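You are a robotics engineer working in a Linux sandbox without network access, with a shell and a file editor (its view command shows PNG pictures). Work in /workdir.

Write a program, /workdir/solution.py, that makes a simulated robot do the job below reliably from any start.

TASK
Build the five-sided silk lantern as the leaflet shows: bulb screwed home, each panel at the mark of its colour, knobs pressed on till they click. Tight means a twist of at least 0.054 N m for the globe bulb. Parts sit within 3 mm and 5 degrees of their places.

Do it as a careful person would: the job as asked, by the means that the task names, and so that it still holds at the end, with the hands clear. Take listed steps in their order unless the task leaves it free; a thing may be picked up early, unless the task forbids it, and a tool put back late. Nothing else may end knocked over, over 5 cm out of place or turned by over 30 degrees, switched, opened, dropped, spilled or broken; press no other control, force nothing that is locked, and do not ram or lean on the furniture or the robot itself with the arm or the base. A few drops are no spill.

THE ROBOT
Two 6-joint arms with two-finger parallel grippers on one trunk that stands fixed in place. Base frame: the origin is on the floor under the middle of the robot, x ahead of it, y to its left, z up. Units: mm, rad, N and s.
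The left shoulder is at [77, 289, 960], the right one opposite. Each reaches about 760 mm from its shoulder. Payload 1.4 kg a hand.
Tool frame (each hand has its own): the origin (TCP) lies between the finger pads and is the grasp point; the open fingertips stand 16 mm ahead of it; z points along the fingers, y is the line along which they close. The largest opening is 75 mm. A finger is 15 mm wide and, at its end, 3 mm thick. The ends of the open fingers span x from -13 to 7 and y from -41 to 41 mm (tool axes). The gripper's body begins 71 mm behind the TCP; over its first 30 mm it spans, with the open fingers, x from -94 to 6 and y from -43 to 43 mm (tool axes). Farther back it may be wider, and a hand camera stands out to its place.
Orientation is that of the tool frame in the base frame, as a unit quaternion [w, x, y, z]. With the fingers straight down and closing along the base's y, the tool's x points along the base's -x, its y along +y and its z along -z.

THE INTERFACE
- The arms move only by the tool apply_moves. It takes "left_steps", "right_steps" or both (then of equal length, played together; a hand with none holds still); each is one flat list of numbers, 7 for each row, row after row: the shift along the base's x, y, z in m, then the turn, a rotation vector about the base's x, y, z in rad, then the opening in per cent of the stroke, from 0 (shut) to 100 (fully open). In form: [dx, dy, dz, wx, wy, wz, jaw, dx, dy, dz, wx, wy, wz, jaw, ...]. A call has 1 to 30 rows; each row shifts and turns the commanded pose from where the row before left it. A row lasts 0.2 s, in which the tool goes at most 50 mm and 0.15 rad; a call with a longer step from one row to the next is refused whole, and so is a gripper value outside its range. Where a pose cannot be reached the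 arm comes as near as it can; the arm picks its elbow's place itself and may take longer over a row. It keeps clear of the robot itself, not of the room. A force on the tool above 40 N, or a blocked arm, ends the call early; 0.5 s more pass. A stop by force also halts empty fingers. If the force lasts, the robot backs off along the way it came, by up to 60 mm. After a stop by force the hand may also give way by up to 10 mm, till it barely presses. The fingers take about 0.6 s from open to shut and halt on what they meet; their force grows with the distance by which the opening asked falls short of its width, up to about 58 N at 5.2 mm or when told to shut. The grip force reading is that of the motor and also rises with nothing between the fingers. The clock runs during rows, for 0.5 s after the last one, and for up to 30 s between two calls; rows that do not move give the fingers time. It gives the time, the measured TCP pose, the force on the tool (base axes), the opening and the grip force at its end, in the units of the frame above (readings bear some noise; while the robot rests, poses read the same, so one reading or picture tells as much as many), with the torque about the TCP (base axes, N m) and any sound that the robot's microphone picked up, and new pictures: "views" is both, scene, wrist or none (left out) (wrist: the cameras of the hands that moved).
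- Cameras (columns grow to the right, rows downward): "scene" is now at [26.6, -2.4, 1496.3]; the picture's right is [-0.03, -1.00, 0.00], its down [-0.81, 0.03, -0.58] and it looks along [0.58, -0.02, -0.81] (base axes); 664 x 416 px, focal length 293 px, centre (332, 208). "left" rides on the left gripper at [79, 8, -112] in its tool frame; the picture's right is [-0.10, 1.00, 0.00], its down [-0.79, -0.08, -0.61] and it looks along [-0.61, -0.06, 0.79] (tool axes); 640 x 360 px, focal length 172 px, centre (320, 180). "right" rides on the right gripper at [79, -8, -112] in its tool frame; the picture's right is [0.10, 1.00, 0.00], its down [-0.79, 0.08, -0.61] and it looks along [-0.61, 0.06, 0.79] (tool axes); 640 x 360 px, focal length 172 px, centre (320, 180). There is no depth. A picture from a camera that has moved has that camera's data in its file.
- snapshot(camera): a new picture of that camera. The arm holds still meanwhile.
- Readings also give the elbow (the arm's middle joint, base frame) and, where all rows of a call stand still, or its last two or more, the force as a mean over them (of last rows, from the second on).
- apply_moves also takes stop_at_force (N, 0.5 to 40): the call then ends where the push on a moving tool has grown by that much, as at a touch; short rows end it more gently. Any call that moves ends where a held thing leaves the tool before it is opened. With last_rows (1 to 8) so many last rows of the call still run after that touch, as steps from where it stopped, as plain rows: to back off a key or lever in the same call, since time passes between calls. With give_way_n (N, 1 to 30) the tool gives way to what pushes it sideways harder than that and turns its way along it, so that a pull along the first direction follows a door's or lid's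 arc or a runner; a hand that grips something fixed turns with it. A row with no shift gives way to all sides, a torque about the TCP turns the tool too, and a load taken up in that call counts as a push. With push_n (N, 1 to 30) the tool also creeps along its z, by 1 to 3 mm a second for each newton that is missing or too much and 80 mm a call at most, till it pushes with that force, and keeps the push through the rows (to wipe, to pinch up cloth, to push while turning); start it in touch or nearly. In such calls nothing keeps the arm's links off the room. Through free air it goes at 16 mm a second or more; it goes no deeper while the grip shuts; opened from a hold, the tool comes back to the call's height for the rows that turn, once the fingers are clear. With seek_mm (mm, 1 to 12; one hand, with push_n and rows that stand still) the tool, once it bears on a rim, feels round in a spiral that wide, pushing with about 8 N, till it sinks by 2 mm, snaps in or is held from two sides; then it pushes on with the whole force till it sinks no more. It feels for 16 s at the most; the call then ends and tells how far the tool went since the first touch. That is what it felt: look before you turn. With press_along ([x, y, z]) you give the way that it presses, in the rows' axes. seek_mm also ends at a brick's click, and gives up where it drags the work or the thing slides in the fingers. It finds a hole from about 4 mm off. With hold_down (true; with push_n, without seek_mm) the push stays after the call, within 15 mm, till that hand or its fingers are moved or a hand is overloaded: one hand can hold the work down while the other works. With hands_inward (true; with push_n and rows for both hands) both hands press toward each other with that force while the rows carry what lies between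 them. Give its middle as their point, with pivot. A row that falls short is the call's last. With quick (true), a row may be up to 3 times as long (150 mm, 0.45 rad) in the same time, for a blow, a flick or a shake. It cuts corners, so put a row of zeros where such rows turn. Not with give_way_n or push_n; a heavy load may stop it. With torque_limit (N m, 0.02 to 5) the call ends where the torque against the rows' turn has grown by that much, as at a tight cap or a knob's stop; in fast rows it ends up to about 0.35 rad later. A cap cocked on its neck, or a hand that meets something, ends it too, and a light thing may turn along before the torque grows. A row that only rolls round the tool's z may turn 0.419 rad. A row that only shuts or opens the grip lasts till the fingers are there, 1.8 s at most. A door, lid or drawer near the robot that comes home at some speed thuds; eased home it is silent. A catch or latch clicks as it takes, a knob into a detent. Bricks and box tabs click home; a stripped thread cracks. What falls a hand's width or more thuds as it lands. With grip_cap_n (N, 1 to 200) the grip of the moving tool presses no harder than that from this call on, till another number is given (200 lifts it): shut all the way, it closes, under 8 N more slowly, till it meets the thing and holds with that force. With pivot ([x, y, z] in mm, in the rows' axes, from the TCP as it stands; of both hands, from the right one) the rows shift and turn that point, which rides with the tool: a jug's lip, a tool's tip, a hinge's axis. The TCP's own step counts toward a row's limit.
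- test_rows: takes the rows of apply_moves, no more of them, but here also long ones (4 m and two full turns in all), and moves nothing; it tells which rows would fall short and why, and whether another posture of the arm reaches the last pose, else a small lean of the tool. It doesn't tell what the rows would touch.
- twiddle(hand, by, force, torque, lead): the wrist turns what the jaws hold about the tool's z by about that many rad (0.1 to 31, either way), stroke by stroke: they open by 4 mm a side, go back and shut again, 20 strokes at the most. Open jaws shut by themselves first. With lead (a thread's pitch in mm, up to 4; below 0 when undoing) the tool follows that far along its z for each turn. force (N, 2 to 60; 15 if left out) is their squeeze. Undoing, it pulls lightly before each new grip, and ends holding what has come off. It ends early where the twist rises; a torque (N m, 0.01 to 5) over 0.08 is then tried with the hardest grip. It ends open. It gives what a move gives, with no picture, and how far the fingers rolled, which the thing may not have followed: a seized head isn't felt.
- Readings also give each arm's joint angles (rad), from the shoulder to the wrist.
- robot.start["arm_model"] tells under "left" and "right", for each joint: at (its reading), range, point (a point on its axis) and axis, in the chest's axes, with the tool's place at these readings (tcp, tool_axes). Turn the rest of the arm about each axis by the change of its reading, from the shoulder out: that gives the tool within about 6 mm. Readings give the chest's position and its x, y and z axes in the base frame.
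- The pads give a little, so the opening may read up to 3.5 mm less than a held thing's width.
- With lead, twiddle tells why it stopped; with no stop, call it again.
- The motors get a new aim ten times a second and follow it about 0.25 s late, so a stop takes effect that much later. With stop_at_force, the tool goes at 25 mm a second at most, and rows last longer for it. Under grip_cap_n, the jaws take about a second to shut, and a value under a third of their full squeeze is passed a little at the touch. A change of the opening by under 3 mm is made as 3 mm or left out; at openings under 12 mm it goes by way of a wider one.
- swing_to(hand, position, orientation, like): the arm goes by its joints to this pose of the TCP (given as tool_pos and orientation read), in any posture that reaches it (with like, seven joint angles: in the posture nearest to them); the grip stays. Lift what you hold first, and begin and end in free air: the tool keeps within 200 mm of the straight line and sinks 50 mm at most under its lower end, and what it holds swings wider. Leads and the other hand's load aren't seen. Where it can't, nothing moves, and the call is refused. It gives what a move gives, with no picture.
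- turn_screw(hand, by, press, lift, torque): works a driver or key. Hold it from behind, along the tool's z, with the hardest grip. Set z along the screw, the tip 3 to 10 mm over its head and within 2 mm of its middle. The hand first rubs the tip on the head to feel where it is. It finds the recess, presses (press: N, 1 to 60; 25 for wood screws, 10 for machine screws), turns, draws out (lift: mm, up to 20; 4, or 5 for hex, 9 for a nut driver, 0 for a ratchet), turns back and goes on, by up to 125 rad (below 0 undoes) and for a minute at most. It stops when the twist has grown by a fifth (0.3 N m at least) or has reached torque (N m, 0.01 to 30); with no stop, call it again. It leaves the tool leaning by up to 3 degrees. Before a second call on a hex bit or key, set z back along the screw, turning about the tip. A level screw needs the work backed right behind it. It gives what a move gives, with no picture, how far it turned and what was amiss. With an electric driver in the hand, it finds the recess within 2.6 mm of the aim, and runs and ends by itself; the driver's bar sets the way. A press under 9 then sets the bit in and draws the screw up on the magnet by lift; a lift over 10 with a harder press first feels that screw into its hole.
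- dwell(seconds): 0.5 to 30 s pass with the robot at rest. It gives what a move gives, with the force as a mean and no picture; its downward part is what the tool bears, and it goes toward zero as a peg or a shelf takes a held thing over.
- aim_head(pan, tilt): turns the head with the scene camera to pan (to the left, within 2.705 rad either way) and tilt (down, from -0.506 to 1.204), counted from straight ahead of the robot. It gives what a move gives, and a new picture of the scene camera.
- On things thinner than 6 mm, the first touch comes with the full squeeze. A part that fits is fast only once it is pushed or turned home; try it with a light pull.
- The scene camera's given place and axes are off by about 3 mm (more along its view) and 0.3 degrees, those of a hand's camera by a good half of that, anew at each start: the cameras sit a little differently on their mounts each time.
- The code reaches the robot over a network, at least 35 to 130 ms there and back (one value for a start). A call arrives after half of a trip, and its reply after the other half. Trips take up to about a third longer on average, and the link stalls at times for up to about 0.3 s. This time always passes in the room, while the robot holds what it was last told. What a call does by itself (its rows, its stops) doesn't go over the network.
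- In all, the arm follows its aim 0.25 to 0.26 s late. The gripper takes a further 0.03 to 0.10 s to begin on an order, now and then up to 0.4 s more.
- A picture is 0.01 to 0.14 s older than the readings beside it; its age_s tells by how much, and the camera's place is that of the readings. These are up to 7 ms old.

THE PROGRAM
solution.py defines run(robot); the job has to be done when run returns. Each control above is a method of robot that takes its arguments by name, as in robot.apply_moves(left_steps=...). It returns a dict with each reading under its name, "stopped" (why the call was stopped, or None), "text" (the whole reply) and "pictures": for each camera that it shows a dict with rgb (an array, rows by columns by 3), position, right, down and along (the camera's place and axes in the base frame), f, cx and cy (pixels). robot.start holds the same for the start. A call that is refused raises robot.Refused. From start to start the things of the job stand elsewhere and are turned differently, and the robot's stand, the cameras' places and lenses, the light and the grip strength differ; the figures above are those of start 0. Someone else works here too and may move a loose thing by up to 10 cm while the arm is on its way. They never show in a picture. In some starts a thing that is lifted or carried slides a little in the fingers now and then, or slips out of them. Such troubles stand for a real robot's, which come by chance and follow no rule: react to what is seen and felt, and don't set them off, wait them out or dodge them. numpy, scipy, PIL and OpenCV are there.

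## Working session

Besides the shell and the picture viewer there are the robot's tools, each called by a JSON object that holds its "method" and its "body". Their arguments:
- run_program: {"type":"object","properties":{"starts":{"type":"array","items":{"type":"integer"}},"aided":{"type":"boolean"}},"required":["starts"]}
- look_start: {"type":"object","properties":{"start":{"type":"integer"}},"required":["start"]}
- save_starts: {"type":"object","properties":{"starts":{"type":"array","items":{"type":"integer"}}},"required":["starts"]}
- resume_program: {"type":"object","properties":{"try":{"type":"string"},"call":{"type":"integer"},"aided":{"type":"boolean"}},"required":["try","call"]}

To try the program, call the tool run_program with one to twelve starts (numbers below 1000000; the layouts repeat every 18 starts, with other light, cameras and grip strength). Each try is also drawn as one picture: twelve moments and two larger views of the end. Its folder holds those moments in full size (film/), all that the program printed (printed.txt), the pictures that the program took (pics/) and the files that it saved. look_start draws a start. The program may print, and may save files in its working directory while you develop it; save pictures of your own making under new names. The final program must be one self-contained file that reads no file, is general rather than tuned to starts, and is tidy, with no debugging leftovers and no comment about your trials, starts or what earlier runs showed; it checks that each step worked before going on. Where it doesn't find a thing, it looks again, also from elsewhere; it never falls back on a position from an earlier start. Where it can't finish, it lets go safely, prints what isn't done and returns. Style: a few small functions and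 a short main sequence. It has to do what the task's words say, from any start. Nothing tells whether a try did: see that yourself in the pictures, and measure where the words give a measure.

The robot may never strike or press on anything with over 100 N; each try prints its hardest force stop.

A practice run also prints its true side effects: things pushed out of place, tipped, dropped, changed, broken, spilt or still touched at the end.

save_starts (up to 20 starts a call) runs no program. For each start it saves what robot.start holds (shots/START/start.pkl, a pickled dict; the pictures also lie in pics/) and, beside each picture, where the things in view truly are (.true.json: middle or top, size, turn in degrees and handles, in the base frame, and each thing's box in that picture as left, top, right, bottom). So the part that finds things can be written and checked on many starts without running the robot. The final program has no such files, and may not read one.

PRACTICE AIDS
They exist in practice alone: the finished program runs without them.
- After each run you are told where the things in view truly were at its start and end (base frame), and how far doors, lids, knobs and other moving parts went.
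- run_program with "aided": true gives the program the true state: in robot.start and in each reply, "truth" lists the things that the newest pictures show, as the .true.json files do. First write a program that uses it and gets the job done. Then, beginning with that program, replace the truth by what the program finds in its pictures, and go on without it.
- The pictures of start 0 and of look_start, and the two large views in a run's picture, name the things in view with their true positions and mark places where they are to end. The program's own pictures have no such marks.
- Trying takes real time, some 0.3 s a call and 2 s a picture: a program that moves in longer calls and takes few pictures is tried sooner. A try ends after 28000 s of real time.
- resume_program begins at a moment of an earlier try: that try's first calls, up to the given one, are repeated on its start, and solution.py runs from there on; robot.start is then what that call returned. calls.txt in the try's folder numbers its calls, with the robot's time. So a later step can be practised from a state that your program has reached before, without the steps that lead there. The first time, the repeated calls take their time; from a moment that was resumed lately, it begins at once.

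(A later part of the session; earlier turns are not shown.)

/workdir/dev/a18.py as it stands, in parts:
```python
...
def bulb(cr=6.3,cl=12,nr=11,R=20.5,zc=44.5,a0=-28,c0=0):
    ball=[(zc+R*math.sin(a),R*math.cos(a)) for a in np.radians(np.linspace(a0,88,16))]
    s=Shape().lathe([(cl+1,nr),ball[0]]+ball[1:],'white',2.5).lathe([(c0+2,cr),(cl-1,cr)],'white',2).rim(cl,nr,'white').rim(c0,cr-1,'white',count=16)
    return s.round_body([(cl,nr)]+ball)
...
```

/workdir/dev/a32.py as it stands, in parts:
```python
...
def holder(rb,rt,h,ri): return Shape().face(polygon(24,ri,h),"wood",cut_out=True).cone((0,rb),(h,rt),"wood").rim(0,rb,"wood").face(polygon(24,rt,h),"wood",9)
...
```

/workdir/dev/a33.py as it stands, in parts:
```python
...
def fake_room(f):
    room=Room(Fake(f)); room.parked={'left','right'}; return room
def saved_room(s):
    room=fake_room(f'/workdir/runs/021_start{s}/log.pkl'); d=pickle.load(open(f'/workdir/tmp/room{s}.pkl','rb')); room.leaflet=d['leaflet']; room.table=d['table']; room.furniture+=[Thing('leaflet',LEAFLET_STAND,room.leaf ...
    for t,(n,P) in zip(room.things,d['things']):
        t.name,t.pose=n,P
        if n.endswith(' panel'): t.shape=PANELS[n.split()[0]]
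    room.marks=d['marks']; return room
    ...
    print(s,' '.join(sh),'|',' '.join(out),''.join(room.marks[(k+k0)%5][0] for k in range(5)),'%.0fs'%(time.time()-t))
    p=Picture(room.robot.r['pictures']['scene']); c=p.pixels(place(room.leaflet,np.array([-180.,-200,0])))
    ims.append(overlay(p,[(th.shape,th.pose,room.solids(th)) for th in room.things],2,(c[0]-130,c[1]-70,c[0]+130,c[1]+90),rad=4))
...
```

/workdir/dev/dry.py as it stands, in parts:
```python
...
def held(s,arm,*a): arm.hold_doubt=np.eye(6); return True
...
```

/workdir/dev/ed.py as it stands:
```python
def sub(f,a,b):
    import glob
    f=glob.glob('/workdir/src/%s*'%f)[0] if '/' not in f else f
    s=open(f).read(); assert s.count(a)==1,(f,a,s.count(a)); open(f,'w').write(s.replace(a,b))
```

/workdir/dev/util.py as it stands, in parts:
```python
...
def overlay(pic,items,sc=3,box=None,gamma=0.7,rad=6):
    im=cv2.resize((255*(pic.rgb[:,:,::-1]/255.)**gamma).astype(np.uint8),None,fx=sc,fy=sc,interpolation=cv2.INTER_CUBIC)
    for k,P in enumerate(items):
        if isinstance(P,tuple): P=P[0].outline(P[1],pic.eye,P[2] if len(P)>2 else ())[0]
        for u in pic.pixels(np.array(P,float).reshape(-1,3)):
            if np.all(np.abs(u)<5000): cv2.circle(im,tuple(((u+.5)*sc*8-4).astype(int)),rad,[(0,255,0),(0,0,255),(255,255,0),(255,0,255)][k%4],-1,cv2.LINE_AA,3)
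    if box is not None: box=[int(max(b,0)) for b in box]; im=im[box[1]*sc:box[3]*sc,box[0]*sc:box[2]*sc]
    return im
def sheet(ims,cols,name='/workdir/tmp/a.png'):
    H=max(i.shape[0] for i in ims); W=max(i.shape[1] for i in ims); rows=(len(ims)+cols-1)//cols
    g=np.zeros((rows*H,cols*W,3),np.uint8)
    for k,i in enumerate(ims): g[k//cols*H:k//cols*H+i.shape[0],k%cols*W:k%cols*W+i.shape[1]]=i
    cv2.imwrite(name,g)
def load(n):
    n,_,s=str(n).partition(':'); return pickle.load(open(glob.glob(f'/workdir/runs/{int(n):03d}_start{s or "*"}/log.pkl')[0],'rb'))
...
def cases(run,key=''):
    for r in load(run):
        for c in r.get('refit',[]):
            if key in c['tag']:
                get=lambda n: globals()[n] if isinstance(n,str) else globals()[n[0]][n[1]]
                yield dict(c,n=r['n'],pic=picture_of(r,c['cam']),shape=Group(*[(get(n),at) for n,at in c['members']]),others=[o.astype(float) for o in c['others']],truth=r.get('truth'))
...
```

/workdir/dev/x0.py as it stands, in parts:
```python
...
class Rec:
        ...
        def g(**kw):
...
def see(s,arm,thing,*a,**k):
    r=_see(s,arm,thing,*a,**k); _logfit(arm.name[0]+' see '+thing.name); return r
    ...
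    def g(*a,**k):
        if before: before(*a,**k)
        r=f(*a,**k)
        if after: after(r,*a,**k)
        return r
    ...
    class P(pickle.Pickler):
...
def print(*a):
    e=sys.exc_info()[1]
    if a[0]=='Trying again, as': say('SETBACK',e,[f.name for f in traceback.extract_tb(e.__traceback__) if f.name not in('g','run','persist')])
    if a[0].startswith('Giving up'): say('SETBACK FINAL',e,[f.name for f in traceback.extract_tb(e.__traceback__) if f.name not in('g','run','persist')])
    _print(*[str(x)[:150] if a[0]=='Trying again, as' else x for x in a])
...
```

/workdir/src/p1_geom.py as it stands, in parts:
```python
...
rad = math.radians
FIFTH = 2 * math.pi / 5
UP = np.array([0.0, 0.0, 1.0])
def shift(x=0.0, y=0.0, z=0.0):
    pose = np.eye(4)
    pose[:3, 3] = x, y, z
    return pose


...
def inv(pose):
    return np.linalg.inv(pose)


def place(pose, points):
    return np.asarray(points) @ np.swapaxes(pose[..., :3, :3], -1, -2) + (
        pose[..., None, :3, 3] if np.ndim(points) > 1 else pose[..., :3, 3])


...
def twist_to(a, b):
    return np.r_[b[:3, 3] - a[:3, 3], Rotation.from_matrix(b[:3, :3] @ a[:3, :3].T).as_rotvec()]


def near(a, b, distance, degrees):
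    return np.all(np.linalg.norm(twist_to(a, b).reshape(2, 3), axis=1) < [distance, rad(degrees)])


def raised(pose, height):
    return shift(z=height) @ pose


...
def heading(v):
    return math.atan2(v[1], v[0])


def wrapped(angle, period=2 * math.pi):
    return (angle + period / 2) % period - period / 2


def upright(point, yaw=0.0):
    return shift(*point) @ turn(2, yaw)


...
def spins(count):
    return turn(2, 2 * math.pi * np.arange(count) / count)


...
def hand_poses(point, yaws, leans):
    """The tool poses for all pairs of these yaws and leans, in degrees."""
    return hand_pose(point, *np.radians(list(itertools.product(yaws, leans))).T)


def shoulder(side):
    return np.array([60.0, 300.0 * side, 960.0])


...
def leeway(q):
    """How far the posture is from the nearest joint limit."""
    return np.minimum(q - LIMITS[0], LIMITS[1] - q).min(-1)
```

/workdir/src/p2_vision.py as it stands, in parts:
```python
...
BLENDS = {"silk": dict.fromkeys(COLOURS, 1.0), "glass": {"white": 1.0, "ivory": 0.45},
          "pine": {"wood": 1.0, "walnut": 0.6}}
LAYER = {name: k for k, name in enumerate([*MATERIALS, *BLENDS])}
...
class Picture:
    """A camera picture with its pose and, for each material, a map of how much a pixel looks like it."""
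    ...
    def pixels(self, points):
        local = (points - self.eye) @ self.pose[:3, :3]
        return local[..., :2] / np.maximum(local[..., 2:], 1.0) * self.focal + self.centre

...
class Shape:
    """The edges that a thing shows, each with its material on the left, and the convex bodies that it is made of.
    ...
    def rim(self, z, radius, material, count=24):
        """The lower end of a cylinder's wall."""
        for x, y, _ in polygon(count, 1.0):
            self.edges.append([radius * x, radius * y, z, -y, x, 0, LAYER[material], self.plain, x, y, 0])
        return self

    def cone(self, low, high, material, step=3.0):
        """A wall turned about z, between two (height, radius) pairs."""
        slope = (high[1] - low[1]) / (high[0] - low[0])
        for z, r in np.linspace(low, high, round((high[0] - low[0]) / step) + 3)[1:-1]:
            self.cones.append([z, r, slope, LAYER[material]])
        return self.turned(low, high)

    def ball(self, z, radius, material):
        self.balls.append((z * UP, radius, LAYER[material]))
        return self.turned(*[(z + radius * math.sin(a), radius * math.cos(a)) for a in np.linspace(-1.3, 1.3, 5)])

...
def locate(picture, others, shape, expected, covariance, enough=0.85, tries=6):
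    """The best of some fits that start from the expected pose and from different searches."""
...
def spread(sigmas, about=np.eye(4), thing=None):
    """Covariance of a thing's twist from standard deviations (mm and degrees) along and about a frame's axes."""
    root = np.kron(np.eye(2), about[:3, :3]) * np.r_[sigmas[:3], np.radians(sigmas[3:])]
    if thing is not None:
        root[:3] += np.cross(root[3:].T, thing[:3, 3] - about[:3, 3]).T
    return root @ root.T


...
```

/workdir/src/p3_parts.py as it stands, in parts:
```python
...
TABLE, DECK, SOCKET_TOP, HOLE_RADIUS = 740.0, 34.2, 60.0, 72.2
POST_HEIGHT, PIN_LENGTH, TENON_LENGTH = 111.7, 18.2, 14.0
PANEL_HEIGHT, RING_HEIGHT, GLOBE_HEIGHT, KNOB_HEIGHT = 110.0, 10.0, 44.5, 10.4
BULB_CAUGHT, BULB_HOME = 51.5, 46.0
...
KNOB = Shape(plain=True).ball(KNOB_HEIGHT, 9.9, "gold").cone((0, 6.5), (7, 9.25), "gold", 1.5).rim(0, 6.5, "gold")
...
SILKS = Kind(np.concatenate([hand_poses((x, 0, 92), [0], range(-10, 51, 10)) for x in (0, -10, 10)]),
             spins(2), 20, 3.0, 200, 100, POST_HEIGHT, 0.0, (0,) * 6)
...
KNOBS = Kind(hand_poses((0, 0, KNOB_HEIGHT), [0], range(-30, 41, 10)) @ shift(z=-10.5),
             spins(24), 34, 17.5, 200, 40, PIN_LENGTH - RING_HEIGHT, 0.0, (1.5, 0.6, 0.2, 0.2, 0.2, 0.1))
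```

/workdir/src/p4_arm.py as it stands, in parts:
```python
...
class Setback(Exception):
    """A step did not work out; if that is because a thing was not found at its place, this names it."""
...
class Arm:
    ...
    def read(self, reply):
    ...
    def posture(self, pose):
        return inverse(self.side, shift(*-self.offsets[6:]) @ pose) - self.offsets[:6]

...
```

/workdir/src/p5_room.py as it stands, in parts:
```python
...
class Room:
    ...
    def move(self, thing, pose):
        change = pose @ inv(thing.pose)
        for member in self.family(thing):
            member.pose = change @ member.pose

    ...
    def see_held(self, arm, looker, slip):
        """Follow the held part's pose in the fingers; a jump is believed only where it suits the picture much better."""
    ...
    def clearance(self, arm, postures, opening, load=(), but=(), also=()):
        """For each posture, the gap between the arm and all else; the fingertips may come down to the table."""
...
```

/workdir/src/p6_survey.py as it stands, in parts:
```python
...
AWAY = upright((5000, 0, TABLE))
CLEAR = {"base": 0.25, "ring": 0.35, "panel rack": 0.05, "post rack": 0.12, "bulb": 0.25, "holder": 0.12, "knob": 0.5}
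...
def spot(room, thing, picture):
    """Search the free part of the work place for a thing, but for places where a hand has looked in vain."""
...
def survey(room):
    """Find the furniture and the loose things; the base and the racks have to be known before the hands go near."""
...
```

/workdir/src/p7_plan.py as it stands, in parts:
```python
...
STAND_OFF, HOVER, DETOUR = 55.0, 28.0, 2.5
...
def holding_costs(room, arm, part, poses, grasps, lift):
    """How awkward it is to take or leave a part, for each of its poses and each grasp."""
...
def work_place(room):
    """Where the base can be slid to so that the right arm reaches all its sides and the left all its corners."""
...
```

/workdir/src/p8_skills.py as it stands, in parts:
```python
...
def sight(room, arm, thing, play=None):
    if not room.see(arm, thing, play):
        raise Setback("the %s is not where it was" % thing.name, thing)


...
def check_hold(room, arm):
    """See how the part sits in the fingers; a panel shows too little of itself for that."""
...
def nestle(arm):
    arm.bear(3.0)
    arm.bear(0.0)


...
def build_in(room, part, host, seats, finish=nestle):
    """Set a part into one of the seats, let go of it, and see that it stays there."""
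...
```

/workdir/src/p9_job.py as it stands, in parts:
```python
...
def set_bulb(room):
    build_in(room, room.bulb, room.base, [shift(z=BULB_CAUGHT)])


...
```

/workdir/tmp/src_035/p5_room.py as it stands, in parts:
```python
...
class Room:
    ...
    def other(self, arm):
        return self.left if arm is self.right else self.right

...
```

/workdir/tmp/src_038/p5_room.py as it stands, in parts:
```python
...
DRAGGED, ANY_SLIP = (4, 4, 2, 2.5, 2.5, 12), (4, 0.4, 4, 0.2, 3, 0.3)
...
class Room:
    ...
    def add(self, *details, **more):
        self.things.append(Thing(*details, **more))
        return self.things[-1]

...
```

```bash
cd /workdir/dev; cat > t.py <<'E'
from ed import sub
sub('p3','''# that goes in first; and how far it may sit off in the fingers (mm and degrees in the tool's axes).
Kind = namedtuple("Kind", "grasps turns opening width squeeze lift entry tip slip")
BASES = Kind(hand_poses((0, 0, 55), range(0, 360, 12), range(0, 31, 10)), spins(1), 56, 31.5, 200, 0, 0, 0, None)
''','''# that goes in first; and how far off in the fingers the hand's own camera and the other hand's may find it, where they
# can tell (mm and degrees in the tool's axes).
Kind = namedtuple("Kind", "grasps turns opening width squeeze lift entry tip slip side_slip", defaults=(None, None))
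BASES = Kind(hand_poses((0, 0, 55), range(0, 360, 12), range(0, 31, 10)), spins(1), 56, 31.5, 200, 0, 0, 0)
''')
sub('p3','(2.5, 1.5, 1.0, 3, 8, 3))','(2.5, 1.5, 1.0, 2, 4, 2), (2, 1, 2, 1, 12, 1))')
sub('p3','(2.5, 0.6, 0.2, 0.3, 4, 1))','(2.5, 0.6, 0.2, 0.3, 4, 1), (4, 0.5, 4, 0.3, 4, 1))')
sub('p3','POST_HEIGHT, 0.0, (0,) * 6)','POST_HEIGHT, 0.0, None, (5, 0.4, 5, 0.2, 4, 0.3))')
sub('p8','''def check_hold(room, arm):
    """See how the part sits in the fingers; a panel shows too little of itself for that."""
    kind = arm.held.kind
    if not arm.grips:
        raise Setback("the %s has slipped out" % arm.held.name)
    if kind is not SILKS and not room.see_held(arm, arm, kind.slip):
        room.see_held(arm, arm, 2.5 * np.array(kind.slip))
    if not near(arm.hold, arm.planned_hold, np.inf, 8):
        raise Setback("the %s has turned in the fingers" % arm.held.name)


def take_aim(room, arm, host):
    """See afresh where the host is and how the part sits in the fingers, with the other hand's camera too if it looks on."""
    arm.hold_doubt = spread(ANY_SLIP, arm.pose, arm.held.pose)
    if host:
        sight(room, arm, host)
    if arm.other.name not in room.parked and room.see(arm.other, host):
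        room.see_held(arm, arm.other, np.maximum(ANY_SLIP, arm.held.kind.slip))
    check_hold(room, arm)
''','''def take_aim(room, arm, host=None):
    """See afresh where the host is and how the part sits in the fingers, with the other hand too if it looks on."""
    kind, arm.hold_doubt = arm.held.kind, spread(ANY_SLIP, arm.pose, arm.held.pose)
    if not arm.grips:
        raise Setback("the %s has slipped out" % arm.held.name)
    if host:
        sight(room, arm, host)
    if kind.slip and not room.see_held(arm, arm, kind.slip):
        room.see_held(arm, arm, 2.5 * np.array(kind.slip))
    if host and arm.other.name not in room.parked and room.see(arm.other, host):
        room.see_held(arm, arm.other, kind.side_slip)
    if not near(arm.hold, arm.planned_hold, np.inf, 8):
        raise Setback("the %s has turned in the fingers" % arm.held.name)
''')
sub('p8','''    arm.held.on = None
    check_hold(room, arm)
''','''    arm.held.on = None
    take_aim(room, arm)
''')
sub('p8','''            if arm.other.name in room.parked:
                look_on''','''            if kind.side_slip and arm.other.name in room.parked:
                look_on''')
sub('p9','''def set_bulb(room):
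    build_in(room, room.bulb, room.base, [shift(z=BULB_CAUGHT)])
''','''def set_bulb(room):
    def steady(arm):
        nestle(arm)
        take_aim(room, arm, room.base)
        pose = inv(room.base.pose) @ room.bulb.pose
        if math.hypot(*pose[:2, 3]) > 4 or pose[2, 2] < math.cos(rad(6)):
            raise Setback("the bulb would topple")

    build_in(room, room.bulb, room.base, [shift(z=BULB_CAUGHT)], steady)
''')
sub('p9','''    build_in(room, room.ring, room.base, [shift(z=DECK + POST_HEIGHT)])
''','''    """Set the ring over the pins; from then on they stand where it holds them."""
    build_in(room, room.ring, room.base, [shift(z=DECK + POST_HEIGHT)])
    for post in room.posts:
        post.on = room.ring
''')
E
python t.py; cat a44.py | head -40; cat > a70.py <<'E'
from a33 import *
np.set_printoptions(precision=0)
for s in range(18):
    room=saved_room(s); T=room.robot.r['truth']; g=[t for t in T if 'globe' in t['name']][0]; b=room.bulb.pose; ctr=place(b,GLOBE_HEIGHT*UP); v=ctr-shoulder(1)
    W=work_place(room)
    print(s,'bulb',ctr[:2],'truth',g['centre'][:2],'rL %.0f rR %.0f'%(np.hypot(*v[:2]),np.hypot(*(ctr-shoulder(-1))[:2])),'tip dir vs radial %.0f'%np.degrees(wrapped(heading(-b[:3,2])-heading(v))),'base',W[:2,3],'rL %.0f'%np.hypot(*(W[:3,3]-shoulder(1))[:2]),'knobs',*[k.pose[:2,3] for k in room.knobs],'holder',room.holder.pose[:2,3])
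E
python a70.py
```

```text
from a33 import *
for s in range(18):
    room=saved_room(s); B=room.base; B.pose=work_place(room)
    try:
        m,d=next_move(room,room.bulb,B.pose@shift(z=BULB_CAUGHT)); T=m.start@m.grasp; a=m.arm
        print(s,a.name,'%.1f'%m.cost,d,'pick z',T[:3,2],'put z',(m.end@m.grasp)[:3,2],'clear %.0f'%room.clearance(a,a.posture(T)[None],54,but=[room.bulb])[0],'dir %d'%math.degrees(heading(room.bulb.pose[:3,2])))
    except Setback as e: print(s,e)
0 bulb [569. 347.] truth [564.0, 357.0] rL 511 rR 823 tip dir vs radial 101 base [ 432. -100.] rL 546 knobs [357. 332.] [464. 225.] [457. 172.] [380. 138.] [362.  31.] holder [510. 337.]
1 bulb [400. 306.] truth [391.0, 316.0] rL 340 rR 695 tip dir vs radial 155 base [ 352. -116.] rL 508 knobs [227. 203.] [233.  56.] [239. 147.] [283. 276.] [ 187. -128.] holder [357. 281.]
2 bulb [448. 242.] truth [445.0, 250.0] rL 392 rR 666 tip dir vs radial 79 base [ 344. -148.] rL 530 knobs [281.  41.] [323. -28.] [338.  27.] [323. 241.] [314. 146.] holder [404. 255.]
3 bulb [291. 287.] truth [302.0, 276.0] rL 231 rR 631 tip dir vs radial -50 base [ 328. -132.] rL 508 knobs [265. 196.] [192. 256.] [255.  10.] [205.  63.] [259. 110.] holder [356. 286.]
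4 bulb [499. 436.] truth [499.0, 422.0] rL 459 rR 857 tip dir vs radial -92 base [400. -12.] rL 461 knobs [335. 126.] [322.  64.] [397. 378.] [449. 416.] [300. 185.] holder [547. 445.]
5 bulb [461. 307.] truth [456.0, 291.0] rL 401 rR 728 tip dir vs radial -88 base [ 352. -116.] rL 508 knobs [341.  56.] [270.  33.] [312. 216.] [278.  98.] [344. 112.] holder [414. 287.]
6 bulb [304. 277.] truth [292.0, 283.0] rL 245 rR 627 tip dir vs radial 161 base [ 332. -131.] rL 510 knobs [208. 137.] [237. 283.] [223.  35.] [293. 180.] [265.  60.] holder [362. 286.]
7 bulb [539. 335.] truth [544.0, 345.0] rL 480 rR 795 tip dir vs radial 80 base [ 384. -100.] rL 515 knobs [351. 165.] [329. 111.] [306. 258.] [390. 172.] [351. 256.] holder [455. 337.]
8 bulb [281. 293.] truth [288.0, 293.0] rL 221 rR 633 tip dir vs radial 7 base [376. -92.] rL 504 knobs [246. 216.] [254. -24.] [242. 154.] [246.  74.] [255. -87.] holder [364. 286.]
9 bulb [517. 406.] truth [514.0, 412.0] rL 469 rR 841 tip dir vs radial 83 base [392. -92.] rL 514 knobs [320. 386.] [322. 115.] [376. 384.] [384. 135.] [377. 227.] holder [469. 416.]
10 bulb [381. 367.] truth [392.0, 357.0] rL 328 rR 740 tip dir vs radial -38 base [336. -52.] rL 447 knobs [260. 185.] [309.  80.] [321. 255.] [333. 138.] [278. 327.] holder [432. 382.]
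11 bulb [538. 294.] truth [537.0, 308.0] rL 478 rR 763 tip dir vs radial 73 base [ 392. -148.] rL 558 knobs [351. 141.] [337. 306.] [371.   7.] [351.  74.] [329. -58.] holder [464. 280.]
12 bulb [439. 483.] truth [450.0, 468.0] rL 421 rR 870 tip dir vs radial -58 base [288.  28.] rL 355 knobs [201. 141.] [244. 464.] [239. 245.] [218. 345.] [193. 236.] holder [358. 444.]
13 bulb [313. 300.] truth [308.0, 312.0] rL 253 rR 652 tip dir vs radial 119 base [ 328. -132.] rL 508 knobs [226.  91.] [209. 304.] [242. 136.] [256.  16.] [ 515. -537.] holder [268. 284.]
14 bulb [337. 402.] truth [316.0, 399.0] rL 295 rR 754 tip dir vs radial 136 base [ 352. -116.] rL 508 knobs [292. 237.] [330. 123.] [299.  66.] [363. 338.] [ 502. -507.] holder [420. 340.]
15 bulb [434. 385.] truth [415.0, 377.0] rL 384 rR 781 tip dir vs radial 180 base [328. -84.] rL 468 knobs [302. 262.] [226. 223.] [297. 210.] [270. 369.] [202.  80.] holder [365. 389.]
16 bulb [546. 333.] truth [548.0, 346.0] rL 487 rR 799 tip dir vs radial -3 base [392. -92.] rL 514 knobs [395. 289.] [325. 243.] [332. 140.] [395. 187.] [375. 130.] holder [464. 382.]
17 bulb [585. 425.] truth [579.0, 412.0] rL 539 rR 895 tip dir vs radial -123 base [432.  12.] rL 470 knobs [432. 248.] [416. 165.] [442. 473.] [391. 277.] [358. 194.] holder [511. 436.]
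```

```bash
cd /workdir/dev; cat > a71.py <<'E'
from a33 import *
ims=[]
for s in (1,4,12,13,14,15,17,5):
    room=saved_room(s); p=Picture(room.robot.r['pictures']['scene']); c=p.pixels(place(room.table,np.array([120.,-170,0])))
    im=overlay(p,[np.array([k.pose[:3,3]+10*UP for k in room.knobs])],2,(c[0]-105,c[1]-65,c[0]+85,c[1]+65),rad=10).copy(); cv2.putText(im,str(s),(5,15),0,.5,(0,255,255)); ims.append(im)
    print(s,[t['centre'][:2] for t in room.robot.r['truth'] if 'knob' in t['name']],room.table[:2,3])
sheet(ims,4)
E
python a71.py
```

```text
1 [[189.0, -122.0], [241.0, 152.0], [236.0, 61.0]] [191.23 358.62]
4 [[323.0, 63.0], [334.0, 126.0], [299.0, 185.0]] [289.16 513.05]
12 [[203.0, 133.0], [241.0, 238.0], [193.0, 228.0]] [189.19 520.95]
13 [[275.0, 65.0], [258.0, 18.0], [228.0, 93.0]] [188.93 361.11]
14 [[290.0, 62.0], [239.0, 60.0], [321.0, 119.0]] [246.95 417.39]
15 [[292.0, 208.0], [195.0, 78.0], [297.0, 260.0]] [201.79 466.53]
17 [[432.0, 248.0], [416.0, 164.0], [359.0, 193.0]] [339.13 513.6 ]
5 [[271.0, 33.0], [341.0, 55.0], [344.0, 112.0]] [237.99 366.1 ]
```

View /workdir/tmp/a.png

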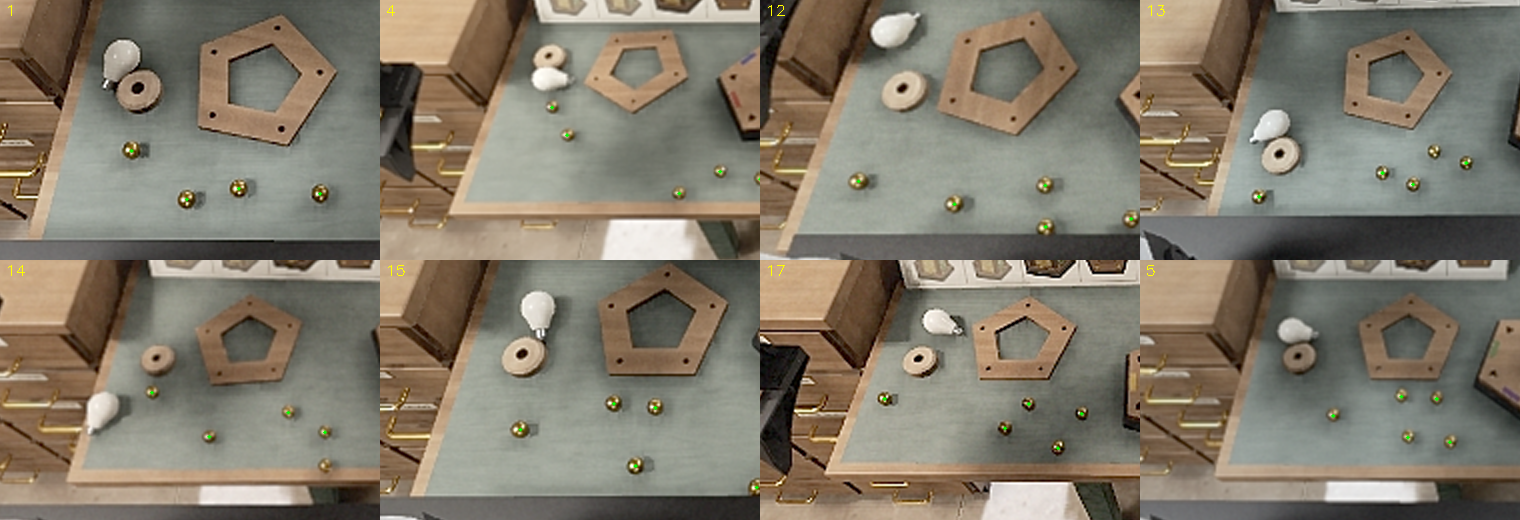

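```bash
cd /workdir/dev; cat > a72.py <<'E'
from a33 import *
# re-survey, keep marks/panel names of the old saved rooms
np.set_printoptions(precision=0)
_bf=util.best_fit; sh=[]
def bf(*a,**k):
    f=_bf(*a,**k); sh.append('%.2f'%(f[1])); return f
util.best_fit=bf; util.search=lambda *a: None
for s in map(int,sys.argv[2:]):
    old=pickle.load(open(f'/workdir/tmp/room{s}.pkl','rb')); room=fake_room(f'/workdir/runs/021_start{s}/log.pkl'); t=time.time(); sh.clear(); survey(room); T=room.robot.r['truth']
    names=[n for n,_ in old['things']]
    dev=['%s%.0f'%(th.name[:2],np.linalg.norm(th.pose[:2,3]-P[:2,3])) for th,(n,P) in zip(room.things,old['things']) if th.on is None and th.name!='knob' and np.linalg.norm(th.pose[:2,3]-P[:2,3])>4]
    print(s,' '.join(sh),*dev,*[k.pose[:2,3] for k in room.knobs],'%.0fs'%(time.time()-t),flush=True)
    if sys.argv[1]=='save':
        k0=round((heading(old['things'][0][1][:3,0])-heading(room.base.pose[:3,0]))/FIFTH)
        pickle.dump(dict(leaflet=room.furniture[0].pose,table=room.table,things=[(n,t.pose) for n,t in zip(names,room.things)],marks=[old['marks'][(k-k0)%5] for k in range(5)]),open(f'/workdir/tmp/room{s}.pkl','wb'))
E
export OMP_NUM_THREADS=1; (python a72.py no 0 1 2 3 4 5 6 7 8 > ../tmp/o1.txt &) ; python a72.py no 9 10 11 12 13 14 15 16 17 > ../tmp/o2.txt; sleep 10; cat ../tmp/o1.txt ../tmp/o2.txt
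```

```text
0 0.79 0.57 0.00 0.16 0.02 0.74 0.81 0.94 0.81 0.77 0.45 0.45 ri4432 po4406 bu6 [357. 332.] [380. 137.] [362.  31.] [5000.    0.] [5000.    0.] 46s
1 0.68 0.67 0.85 0.19 0.35 0.52 0.35 0.90 0.90 0.89 0.82 0.66 [233.  56.] [227. 203.] [239. 147.] [283. 276.] [ 187. -129.] 49s
2 0.77 0.53 0.85 0.20 0.30 0.61 0.26 0.89 0.89 0.88 0.84 0.70 bu5 [281.  41.] [323. -28.] [338.  27.] [323. 242.] [314. 146.] 50s
3 0.76 0.56 0.77 0.19 0.25 0.74 0.29 0.89 0.86 0.85 0.79 0.83 [193. 256.] [266. 195.] [259. 110.] [256.  10.] [206.  62.] 49s
4 0.82 0.75 0.25 0.14 0.29 0.73 0.22 0.92 0.88 0.76 0.89 0.65 ba248 ri4476 bu20 ho13 [398. 377.] [449. 417.] [335. 126.] [323.  64.] [ 563. -396.] 49s
5 0.57 0.49 0.74 0.72 0.37 0.72 0.43 0.91 0.79 0.77 0.74 0.73 ri5 pa512 [342.  56.] [312. 216.] [270.  33.] [345. 113.] [278.  98.] 48s
6 0.68 0.62 0.84 0.03 0.31 0.78 0.44 0.89 0.82 0.86 0.86 0.80 pa4710 [208. 137.] [223.  35.] [265.  60.] [237. 283.] [293. 180.] 49s
7 0.81 0.61 0.67 0.17 0.39 0.76 0.68 0.90 0.90 0.89 0.88 0.87 [329. 111.] [306. 258.] [390. 172.] [350. 165.] [350. 256.] 47s
8 0.74 0.59 0.81 0.20 0.42 0.37 0.48 0.85 0.85 0.81 0.86 0.80 bu878 [246. 216.] [246.  74.] [254. -24.] [255. -87.] [243. 154.] 46s
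9 0.81 0.35 0.10 0.15 0.27 0.74 0.42 0.96 0.94 0.91 0.90 0.35 ba266 ri4503 [323. 115.] [376. 384.] [320. 386.] [385. 135.] [5000.    0.] 46s
10 0.78 0.26 0.15 0.14 0.41 0.57 0.55 0.90 0.88 0.86 0.84 0.80 ba239 ri4549 bu368 [260. 185.] [322. 255.] [333. 138.] [310.  80.] [278. 327.] 49s
11 0.68 0.64 0.08 0.15 0.36 0.63 0.31 0.82 0.78 0.74 0.78 0.73 ba210 ri4495 bu5 [352. 141.] [337. 306.] [351.  74.] [371.   7.] [330. -58.] 49s
12 0.69 0.64 0.69 0.09 0.27 0.82 0.78 0.88 0.85 0.83 0.81 0.56 bu61 [201. 141.] [244. 464.] [239. 245.] [218. 345.] [193. 236.] 50s
13 0.73 0.57 0.73 0.20 0.22 0.69 0.28 0.84 0.74 0.70 0.64 0.59 [226.  91.] [209. 304.] [256.  16.] [242. 136.] [274.  64.] 48s
14 0.77 0.59 0.77 0.14 0.14 0.72 0.43 0.96 0.86 0.80 0.77 0.53 po67 [292. 237.] [331. 123.] [299.  66.] [364. 338.] [249.  64.] 49s
15 0.62 0.61 0.78 0.17 0.31 0.74 0.59 0.85 0.81 0.79 0.77 0.72 [302. 263.] [297. 210.] [226. 223.] [270. 370.] [202.  80.] 49s
16 0.83 0.61 0.55 0.18 0.30 0.44 0.41 0.96 0.88 0.88 0.80 0.78 ri6 bu47 [395. 289.] [325. 243.] [332. 140.] [395. 187.] [374. 129.] 47s
17 0.73 0.23 0.73 0.13 0.04 0.65 0.45 0.85 0.80 0.74 0.66 0.55 ba4541 ri5 po4446 bu27 [432. 248.] [415. 165.] [442. 473.] [390. 277.] [363. 192.] 51s
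```

```bash
cd /workdir/dev; sed -i "s/t=time.time(); sh.clear(); survey(room)/t=time.time(); sh.clear(); [a.read(room.robot.r) for a in room.arms]; survey(room)/" a72.py
export OMP_NUM_THREADS=1; (python a72.py no 0 1 2 3 4 5 6 7 8 > ../tmp/o1.txt &) ; python a72.py no 9 10 11 12 13 14 15 16 17 > ../tmp/o2.txt; sleep 10; cat ../tmp/o1.txt ../tmp/o2.txt
```

```text
0 0.79 0.57 0.82 0.16 0.32 0.74 0.81 0.96 0.87 0.87 0.81 0.77 bu6 [357. 332.] [464. 225.] [458. 172.] [380. 137.] [362.  31.] 46s
1 0.68 0.67 0.86 0.19 0.36 0.52 0.35 0.90 0.90 0.89 0.82 0.66 [233.  56.] [227. 203.] [239. 147.] [283. 276.] [ 187. -129.] 48s
2 0.77 0.50 0.75 0.20 0.30 0.61 0.26 0.89 0.89 0.88 0.84 0.70 bu5 [281.  41.] [323. -28.] [338.  27.] [323. 242.] [314. 146.] 49s
3 0.76 0.56 0.60 0.19 0.25 0.74 0.29 0.89 0.86 0.85 0.79 0.83 [193. 256.] [266. 195.] [259. 110.] [256.  10.] [206.  62.] 46s
4 0.82 0.60 0.71 0.14 0.29 0.69 0.51 0.92 0.83 0.76 0.89 0.65 [398. 377.] [449. 417.] [335. 126.] [323.  64.] [ 563. -396.] 46s
5 0.57 0.49 0.77 0.17 0.24 0.72 0.43 0.91 0.79 0.77 0.74 0.73 [342.  56.] [312. 216.] [270.  33.] [345. 113.] [278.  98.] 50s
6 0.68 0.66 0.77 0.23 0.35 0.78 0.44 0.89 0.82 0.86 0.82 0.80 [208. 137.] [223.  35.] [265.  60.] [237. 283.] [293. 180.] 48s
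7 0.81 0.61 0.77 0.16 0.38 0.76 0.68 0.90 0.90 0.89 0.88 0.87 [329. 111.] [306. 258.] [390. 172.] [350. 165.] [350. 256.] 46s
8 0.74 0.57 0.80 0.20 0.35 0.66 0.48 0.85 0.85 0.81 0.86 0.80 [246. 216.] [246.  74.] [254. -24.] [255. -87.] [243. 154.] 46s
9 0.81 0.47 0.72 0.15 0.27 0.72 0.42 0.96 0.94 0.91 0.90 0.85 [323. 115.] [376. 384.] [320. 386.] [385. 135.] [377. 227.] 48s
10 0.78 0.59 0.74 0.14 0.35 0.65 0.70 0.90 0.87 0.86 0.84 0.80 [260. 185.] [322. 255.] [333. 138.] [310.  80.] [278. 327.] 48s
11 0.68 0.44 0.74 0.15 0.34 0.63 0.37 0.82 0.78 0.76 0.74 0.73 bu5 [352. 141.] [337. 306.] [371.   7.] [351.  74.] [330. -58.] 49s
12 0.69 0.64 0.69 0.09 0.27 0.84 0.78 0.88 0.85 0.83 0.81 0.56 [201. 141.] [244. 464.] [239. 245.] [218. 345.] [193. 236.] 48s
13 0.73 0.61 0.76 0.20 0.22 0.69 0.28 0.84 0.74 0.70 0.64 0.59 [226.  91.] [209. 304.] [256.  16.] [242. 136.] [274.  64.] 48s
14 0.77 0.59 0.69 0.14 0.26 0.72 0.43 0.96 0.86 0.80 0.77 0.64 [292. 237.] [331. 123.] [299.  66.] [364. 338.] [ 502. -507.] 50s
15 0.62 0.61 0.70 0.17 0.36 0.74 0.59 0.85 0.81 0.79 0.77 0.72 [302. 263.] [297. 210.] [226. 223.] [270. 370.] [202.  80.] 48s
16 0.83 0.61 0.68 0.19 0.30 0.44 0.41 0.96 0.88 0.88 0.82 0.78 [395. 289.] [325. 243.] [332. 140.] [395. 187.] [374. 129.] 46s
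17 0.73 0.58 0.82 0.14 0.31 0.70 0.46 0.85 0.80 0.74 0.66 0.61 [432. 248.] [415. 165.] [442. 473.] [390. 277.] [ 599. -130.] 45s
```

```bash
cd /workdir/dev; cat > a73.py <<'E'
from a33 import *
np.set_printoptions(precision=0)
w=float(sys.argv[1]); util.BLENDS['shiny']={'brass':1.0,'gold':w}; util.LAYER['shiny']=len(util.LAYER)
K=util.KNOB=Shape(plain=True).ball(KNOB_HEIGHT, 9.9, "shiny").cone((0, 6.5), (7, 9.25), "shiny", 1.5).rim(0, 6.5, "shiny")
_bf=util.best_fit; sh=[]
def bf(*a,**k):
    f=_bf(*a,**k); sh.append('%.2f'%(f[1])); return f
util.best_fit=bf; util.CLEAR['knob']=0
for s in range(18):
    room=saved_room(s); [a.read(room.robot.r) for a in room.arms]; p=Picture(room.robot.r['pictures']['scene']); sh.clear()
    room.knobs.append(room.add("knob", K, AWAY, kind=KNOBS))
    for k in room.knobs: k.pose=AWAY; k.shape=K
    for k in room.knobs: spot(room,k,p)
    print(s,*sh,*[k.pose[:2,3] for k in room.knobs[3:]],flush=True)
E
export OMP_NUM_THREADS=1; (python a73.py 0.6 > ../tmp/o1.txt &) ; python a73.py 0.35 > ../tmp/o2.txt; sleep 5; cat ../tmp/o1.txt ../tmp/o2.txt
```

```text
0 0.89 0.85 0.74 0.69 0.64 0.24 [380. 137.] [362.  31.] [596. 419.]
1 0.77 0.76 0.69 0.67 0.39 0.38 [227. 203.] [ 512. -562.] [ 186. -128.]
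2 0.72 0.67 0.65 0.51 0.43 0.34 [327. 240.] [314. 146.] [ 555. -579.]
3 0.78 0.69 0.67 0.68 0.50 0.23 [205.  63.] [259. 110.] [527. 368.]
4 0.64 0.64 0.63 0.54 0.49 0.27 [300. 185.] [335. 126.] [ 622. -404.]
5 0.66 0.65 0.53 0.44 0.43 0.16 [345. 112.] [277.  98.] [551. 370.]
6 0.78 0.73 0.70 0.68 0.65 0.23 [208. 137.] [223.  35.] [197. 368.]
7 0.81 0.82 0.77 0.76 0.74 0.25 [391. 172.] [330. 111.] [ 635. -184.]
8 0.72 0.75 0.68 0.58 0.55 0.24 [246.  74.] [242. 154.] [201. 369.]
9 0.83 0.75 0.74 0.69 0.59 0.21 [377. 227.] [322. 115.] [ 488. -290.]
10 0.75 0.71 0.67 0.66 0.65 0.25 [260. 185.] [278. 327.] [ 424. -213.]
11 0.78 0.72 0.70 0.66 0.63 0.15 [336. 305.] [350.  74.] [666. 331.]
12 0.72 0.71 0.67 0.57 0.43 0.18 [201. 141.] [192. 236.] [519. 523.]
13 0.61 0.59 0.49 0.41 0.39 0.31 [256.  17.] [242. 136.] [ 508. -487.]
14 0.77 0.75 0.62 0.60 0.47 0.39 [330. 123.] [248.  64.] [ 501. -506.]
15 0.73 0.72 0.70 0.66 0.56 0.37 [226. 223.] [201.  80.] [ 397. -266.]
16 0.77 0.75 0.70 0.60 0.56 0.11 [373. 130.] [332. 140.] [630. 463.]
17 0.67 0.63 0.55 0.52 0.41 0.24 [432. 248.] [362. 192.] [ 644. -360.]
0 0.79 0.78 0.64 0.63 0.49 0.21 [380. 137.] [362.  31.] [ 543. -300.]
1 0.75 0.71 0.60 0.52 0.33 0.32 [239. 147.] [ 373. -367.] [ 186. -128.]
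2 0.54 0.46 0.44 0.37 0.33 0.08 [327. 240.] [319. 143.] [589. 321.]
3 0.70 0.56 0.59 0.44 0.43 0.27 [262. 108.] [266. 195.] [528. 369.]
4 0.59 0.57 0.48 0.44 0.32 0.10 [449. 416.] [335. 126.] [647. 518.]
5 0.57 0.51 0.47 0.42 0.28 0.23 [312. 216.] [503. 374.] [278.  99.]
6 0.71 0.69 0.52 0.53 0.47 0.28 [223.  35.] [208. 137.] [ 517. -575.]
7 0.74 0.76 0.65 0.64 0.61 0.20 [351. 165.] [329. 111.] [543. 420.]
8 0.64 0.67 0.57 0.42 0.35 0.21 [246.  74.] [242. 155.] [454. 370.]
9 0.78 0.62 0.61 0.53 0.38 0.18 [320. 386.] [322. 115.] [ 488. -290.]
10 0.50 0.46 0.44 0.43 0.43 0.10 [322. 255.] [309.  80.] [ 575. -355.]
11 0.72 0.68 0.64 0.58 0.51 0.25 [350.  74.] [350. 140.] [635. 365.]
12 0.64 0.61 0.53 0.47 0.35 0.11 [201. 141.] [190. 235.] [408. 524.]
13 0.53 0.51 0.50 0.40 0.26 0.20 [274.  65.] [242. 136.] [495. 366.]
14 0.69 0.63 0.52 0.47 0.42 0.14 [298.  66.] [248.  64.] [509. 426.]
15 0.64 0.61 0.64 0.53 0.49 0.18 [226. 223.] [200.  80.] [ 399. -271.]
16 0.68 0.59 0.52 0.40 0.37 0.07 [332. 140.] [374. 129.] [524. 466.]
17 0.63 0.58 0.54 0.28 0.27 0.16 [433. 248.] [358. 193.] [626. 517.]
```

```bash
cd /workdir/dev; cat > t.py <<'E'
from ed import sub
sub('p2','''          "pine": {"wood": 1.0, "walnut": 0.6}}''','''          "pine": {"wood": 1.0, "walnut": 0.6}, "polish": {"brass": 1.0, "gold": 0.6}}''')
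sub('p3','''KNOB = Shape(plain=True).ball(KNOB_HEIGHT, 9.9, "gold").cone((0, 6.5), (7, 9.25), "gold", 1.5).rim(0, 6.5, "gold")''',
'''KNOB = Shape(plain=True).ball(KNOB_HEIGHT, 9.9, "polish").cone((0, 6.5), (7, 9.25), "polish", 1.5).rim(0, 6.5, "polish")''')
sub('p6','"knob": 0.5','"knob": 0.33')
E
python t.py; cat > a74.py <<'E'
from util import *
DEG=np.array([1,1,1,57.3,57.3,57.3]); np.set_printoptions(precision=1)
for run in sys.argv[1:]:
    out=[]
    for c in cases(run,' knob'):
        if len(out)>28: break
        f=locate(c['pic'],c['others'],c['shape'],c['E'],c['cov'],tries=3); out.append('%s %.2f>%.2f %.1f'%(c['tag'][2],c['share'],f.share,np.linalg.norm(twist_to(c['pose'],f.pose)[:3])))
    print(run,' | '.join(out))
E
export OMP_NUM_THREADS=1; (python a72.py save 0 1 2 3 4 5 6 7 8 9 > ../tmp/o1.txt &) ; python a74.py 39:2 39:3;  python a72.py save 10 11 12 13 14 15 16 17 > ../tmp/o2.txt; sleep 60; cut -c1-200 ../tmp/o1.txt ../tmp/o2.txt | grep -E "^(1|4|13|14|17) "
```

```text
39:2 s 0.76>0.82 2.6 | s 0.76>0.91 2.0 | s 0.82>0.87 3.5 | h 0.89>0.85 0.1 | h 0.74>0.74 0.3 | h 0.68>0.66 0.1 | h 0.55>0.66 0.1 | h 0.71>0.76 0.3 | h 0.75>0.74 0.8 | h 0.74>0.76 0.3 | h 0.68>0.76 0.2 | h 0.65>0.70 0.1 | s 0.80>0.80 0.0 | s 0.82>0.82 0.0 | s 0.73>0.84 0.3 | h 0.79>0.74 0.1 | h 0.76>0.62 0.1 | h 0.77>0.69 0.1 | h 0.74>0.74 0.2 | h 0.79>0.68 0.3 | h 0.00>0.00 0.0 | h 0.74>0.77 0.1 | h 0.00>0.00 0.0 | h 0.43>0.43 0.0 | h 0.36>0.14 27.2 | h 0.33>0.40 1.4 | h 0.33>0.42 2.2 | h 0.20>0.36 22.3 | h 0.22>0.22 0.1
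39:3 s 0.93>0.86 0.2 | s 0.93>0.93 0.0 | s 0.79>0.91 0.0 | h 0.68>0.84 0.5 | h 0.56>0.60 0.3 | h 0.56>0.64 0.1 | s 0.62>0.62 0.3 | s 0.59>0.61 0.0 | s 0.64>0.64 0.2 | h 0.84>0.84 0.1 | h 0.76>0.82 0.1 | h 0.79>0.79 0.1 | s 0.84>0.84 0.0 | s 0.85>0.83 0.1 | s 0.67>0.61 0.1 | h 0.86>0.86 0.0 | h 0.83>0.78 0.1 | h 0.81>0.79 0.2 | s 0.89>0.89 0.0 | s 0.93>0.89 0.0 | s 0.61>0.82 0.9 | h 0.67>0.61 0.2 | h 0.55>0.58 0.6 | h 0.65>0.70 0.2 | s 0.86>0.86 0.1 | s 0.79>0.79 0.0 | s 0.79>0.82 0.3 | h 0.88>0.96 0.0 | h 0.52>0.64 0.4
1 0.68 0.67 0.86 0.19 0.36 0.52 0.35 0.77 0.76 0.69 0.67 0.44 [283. 276.] [233.  56.] [239. 147.] [227. 203.] [ 513. -563.] 50s
4 0.82 0.60 0.71 0.14 0.29 0.69 0.51 0.66 0.64 0.63 0.54 0.48 [398. 378.] [323.  64.] [449. 416.] [300. 185.] [335. 126.] 51s
13 0.73 0.61 0.76 0.20 0.22 0.69 0.28 0.61 0.59 0.47 0.44 0.38 [209. 304.] [226.  91.] [274.  64.] [256.  17.] [242. 136.] 51s
14 0.77 0.59 0.69 0.14 0.26 0.72 0.43 0.77 0.75 0.63 0.59 0.50 [361. 336.] [292. 237.] [299.  66.] [329. 123.] [249.  64.] 51s
17 0.73 0.58 0.82 0.14 0.31 0.70 0.46 0.65 0.63 0.56 0.53 0.32 [441. 473.] [415. 165.] [390. 277.] [432. 248.] [5000.    0.] 50s
```

```bash
cd /workdir/dev; grep -c polish ../src/p2_vision.py ../src/p3_parts.py; cut -c1-170 ../tmp/o1.txt ../tmp/o2.txt | awk '{print $1}' | tr '\n' ' '; cat > a75.py <<'E'
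from a33 import *
np.set_printoptions(precision=1)
room=saved_room(1); B=room.base; room.move(B,work_place(room))
k=room.knobs[4]; k.pose=upright((189,-122,740))
for t in room.posts+room.panels+[room.bulb,room.ring]+room.knobs[:4]: t.pose=AWAY
for arm in room.arms:
    tools=(k.pose@KNOBS.turns)[:,None]@KNOBS.grasps
    for name,T,o in (('grip',tools,34),('off',tools@shift(z=-STAND_OFF),34),('lift',raised(tools,40),17.5)):
        q=arm.posture(T); lw=leeway(q); cl=room.clearance(arm,q,o,but=[k]); ok=(lw>0.08)&(cl>1.2)
        print(arm.name,name,'reach',(lw>.08).sum(),'clear',(cl>1.2).sum(),'both',ok.sum(),'best clear',cl[lw>.08].max(initial=-99).round(1),[(int(i*15),int(j*10-30)) for i,j in np.argwhere(ok)][:14])
    c=holding_costs(room,arm,k,k.pose@KNOBS.turns,KNOBS.grasps,40); print(c.min(0))
E
python a75.py
```

```text
../src/p2_vision.py:1
../src/p3_parts.py:1
0 1 2 3 4 5 6 7 8 9 10 11 12 13 14 15 16 17 left grip reach 107 clear 3 both 3 best clear 1.4 [(0, -10), (15, -10), (345, -10)]
left off reach 99 clear 19 both 14 best clear 25.6 [(0, -20), (0, -10), (0, 0), (15, -30), (15, -20), (15, -10), (30, -30), (30, -20), (30, -10), (45, -30), (45, -20), (195, 40), (330, -10), (345, -10)]
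left lift reach 104 clear 9 both 9 best clear 10.4 [(0, -30), (0, -20), (0, -10), (0, 0), (15, -30), (15, -20), (15, -10), (345, -20), (345, -10)]
[inf inf 4.5 inf inf inf inf inf]
right grip reach 122 clear 3 both 3 best clear 1.4 [(0, -10), (15, -10), (345, -10)]
right off reach 120 clear 23 both 20 best clear 28.6 [(0, -30), (0, -20), (0, -10), (0, 0), (15, -30), (15, -20), (15, -10), (30, -30), (30, -20), (30, -10), (45, -30), (45, -20), (315, -30), (315, -20)]
right lift reach 122 clear 10 both 10 best clear 10.4 [(0, -30), (0, -20), (0, -10), (0, 0), (15, -30), (15, -20), (15, -10), (345, -30), (345, -20), (345, -10)]
[inf inf 4.4 inf inf inf inf inf]
```

```bash
cd /workdir/dev; cat > a76.py <<'E'
from a33 import *
ims=[]
for s,pt in ((1,(513,-563)),(1,(187,-128)),(14,(502,-507)),(15,(397,-266)),(2,(555,-579)),(17,(360,193))):
    room=saved_room(s); p=Picture(room.robot.r['pictures']['scene']); P=upright((*pt,740)); c=p.pixels(P[:3,3]+10*UP)
    im=overlay(p,[(KNOB,P)]+[(t.shape,t.pose) for t in room.posts[:0]],5,(c[0]-24,c[1]-24,c[0]+24,c[1]+24),rad=5).copy(); cv2.putText(im,str(s),(5,15),0,.5,(0,255,255)); ims.append(im)
sheet(ims,6)
E
python a76.py
```

```text
(no output)
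```

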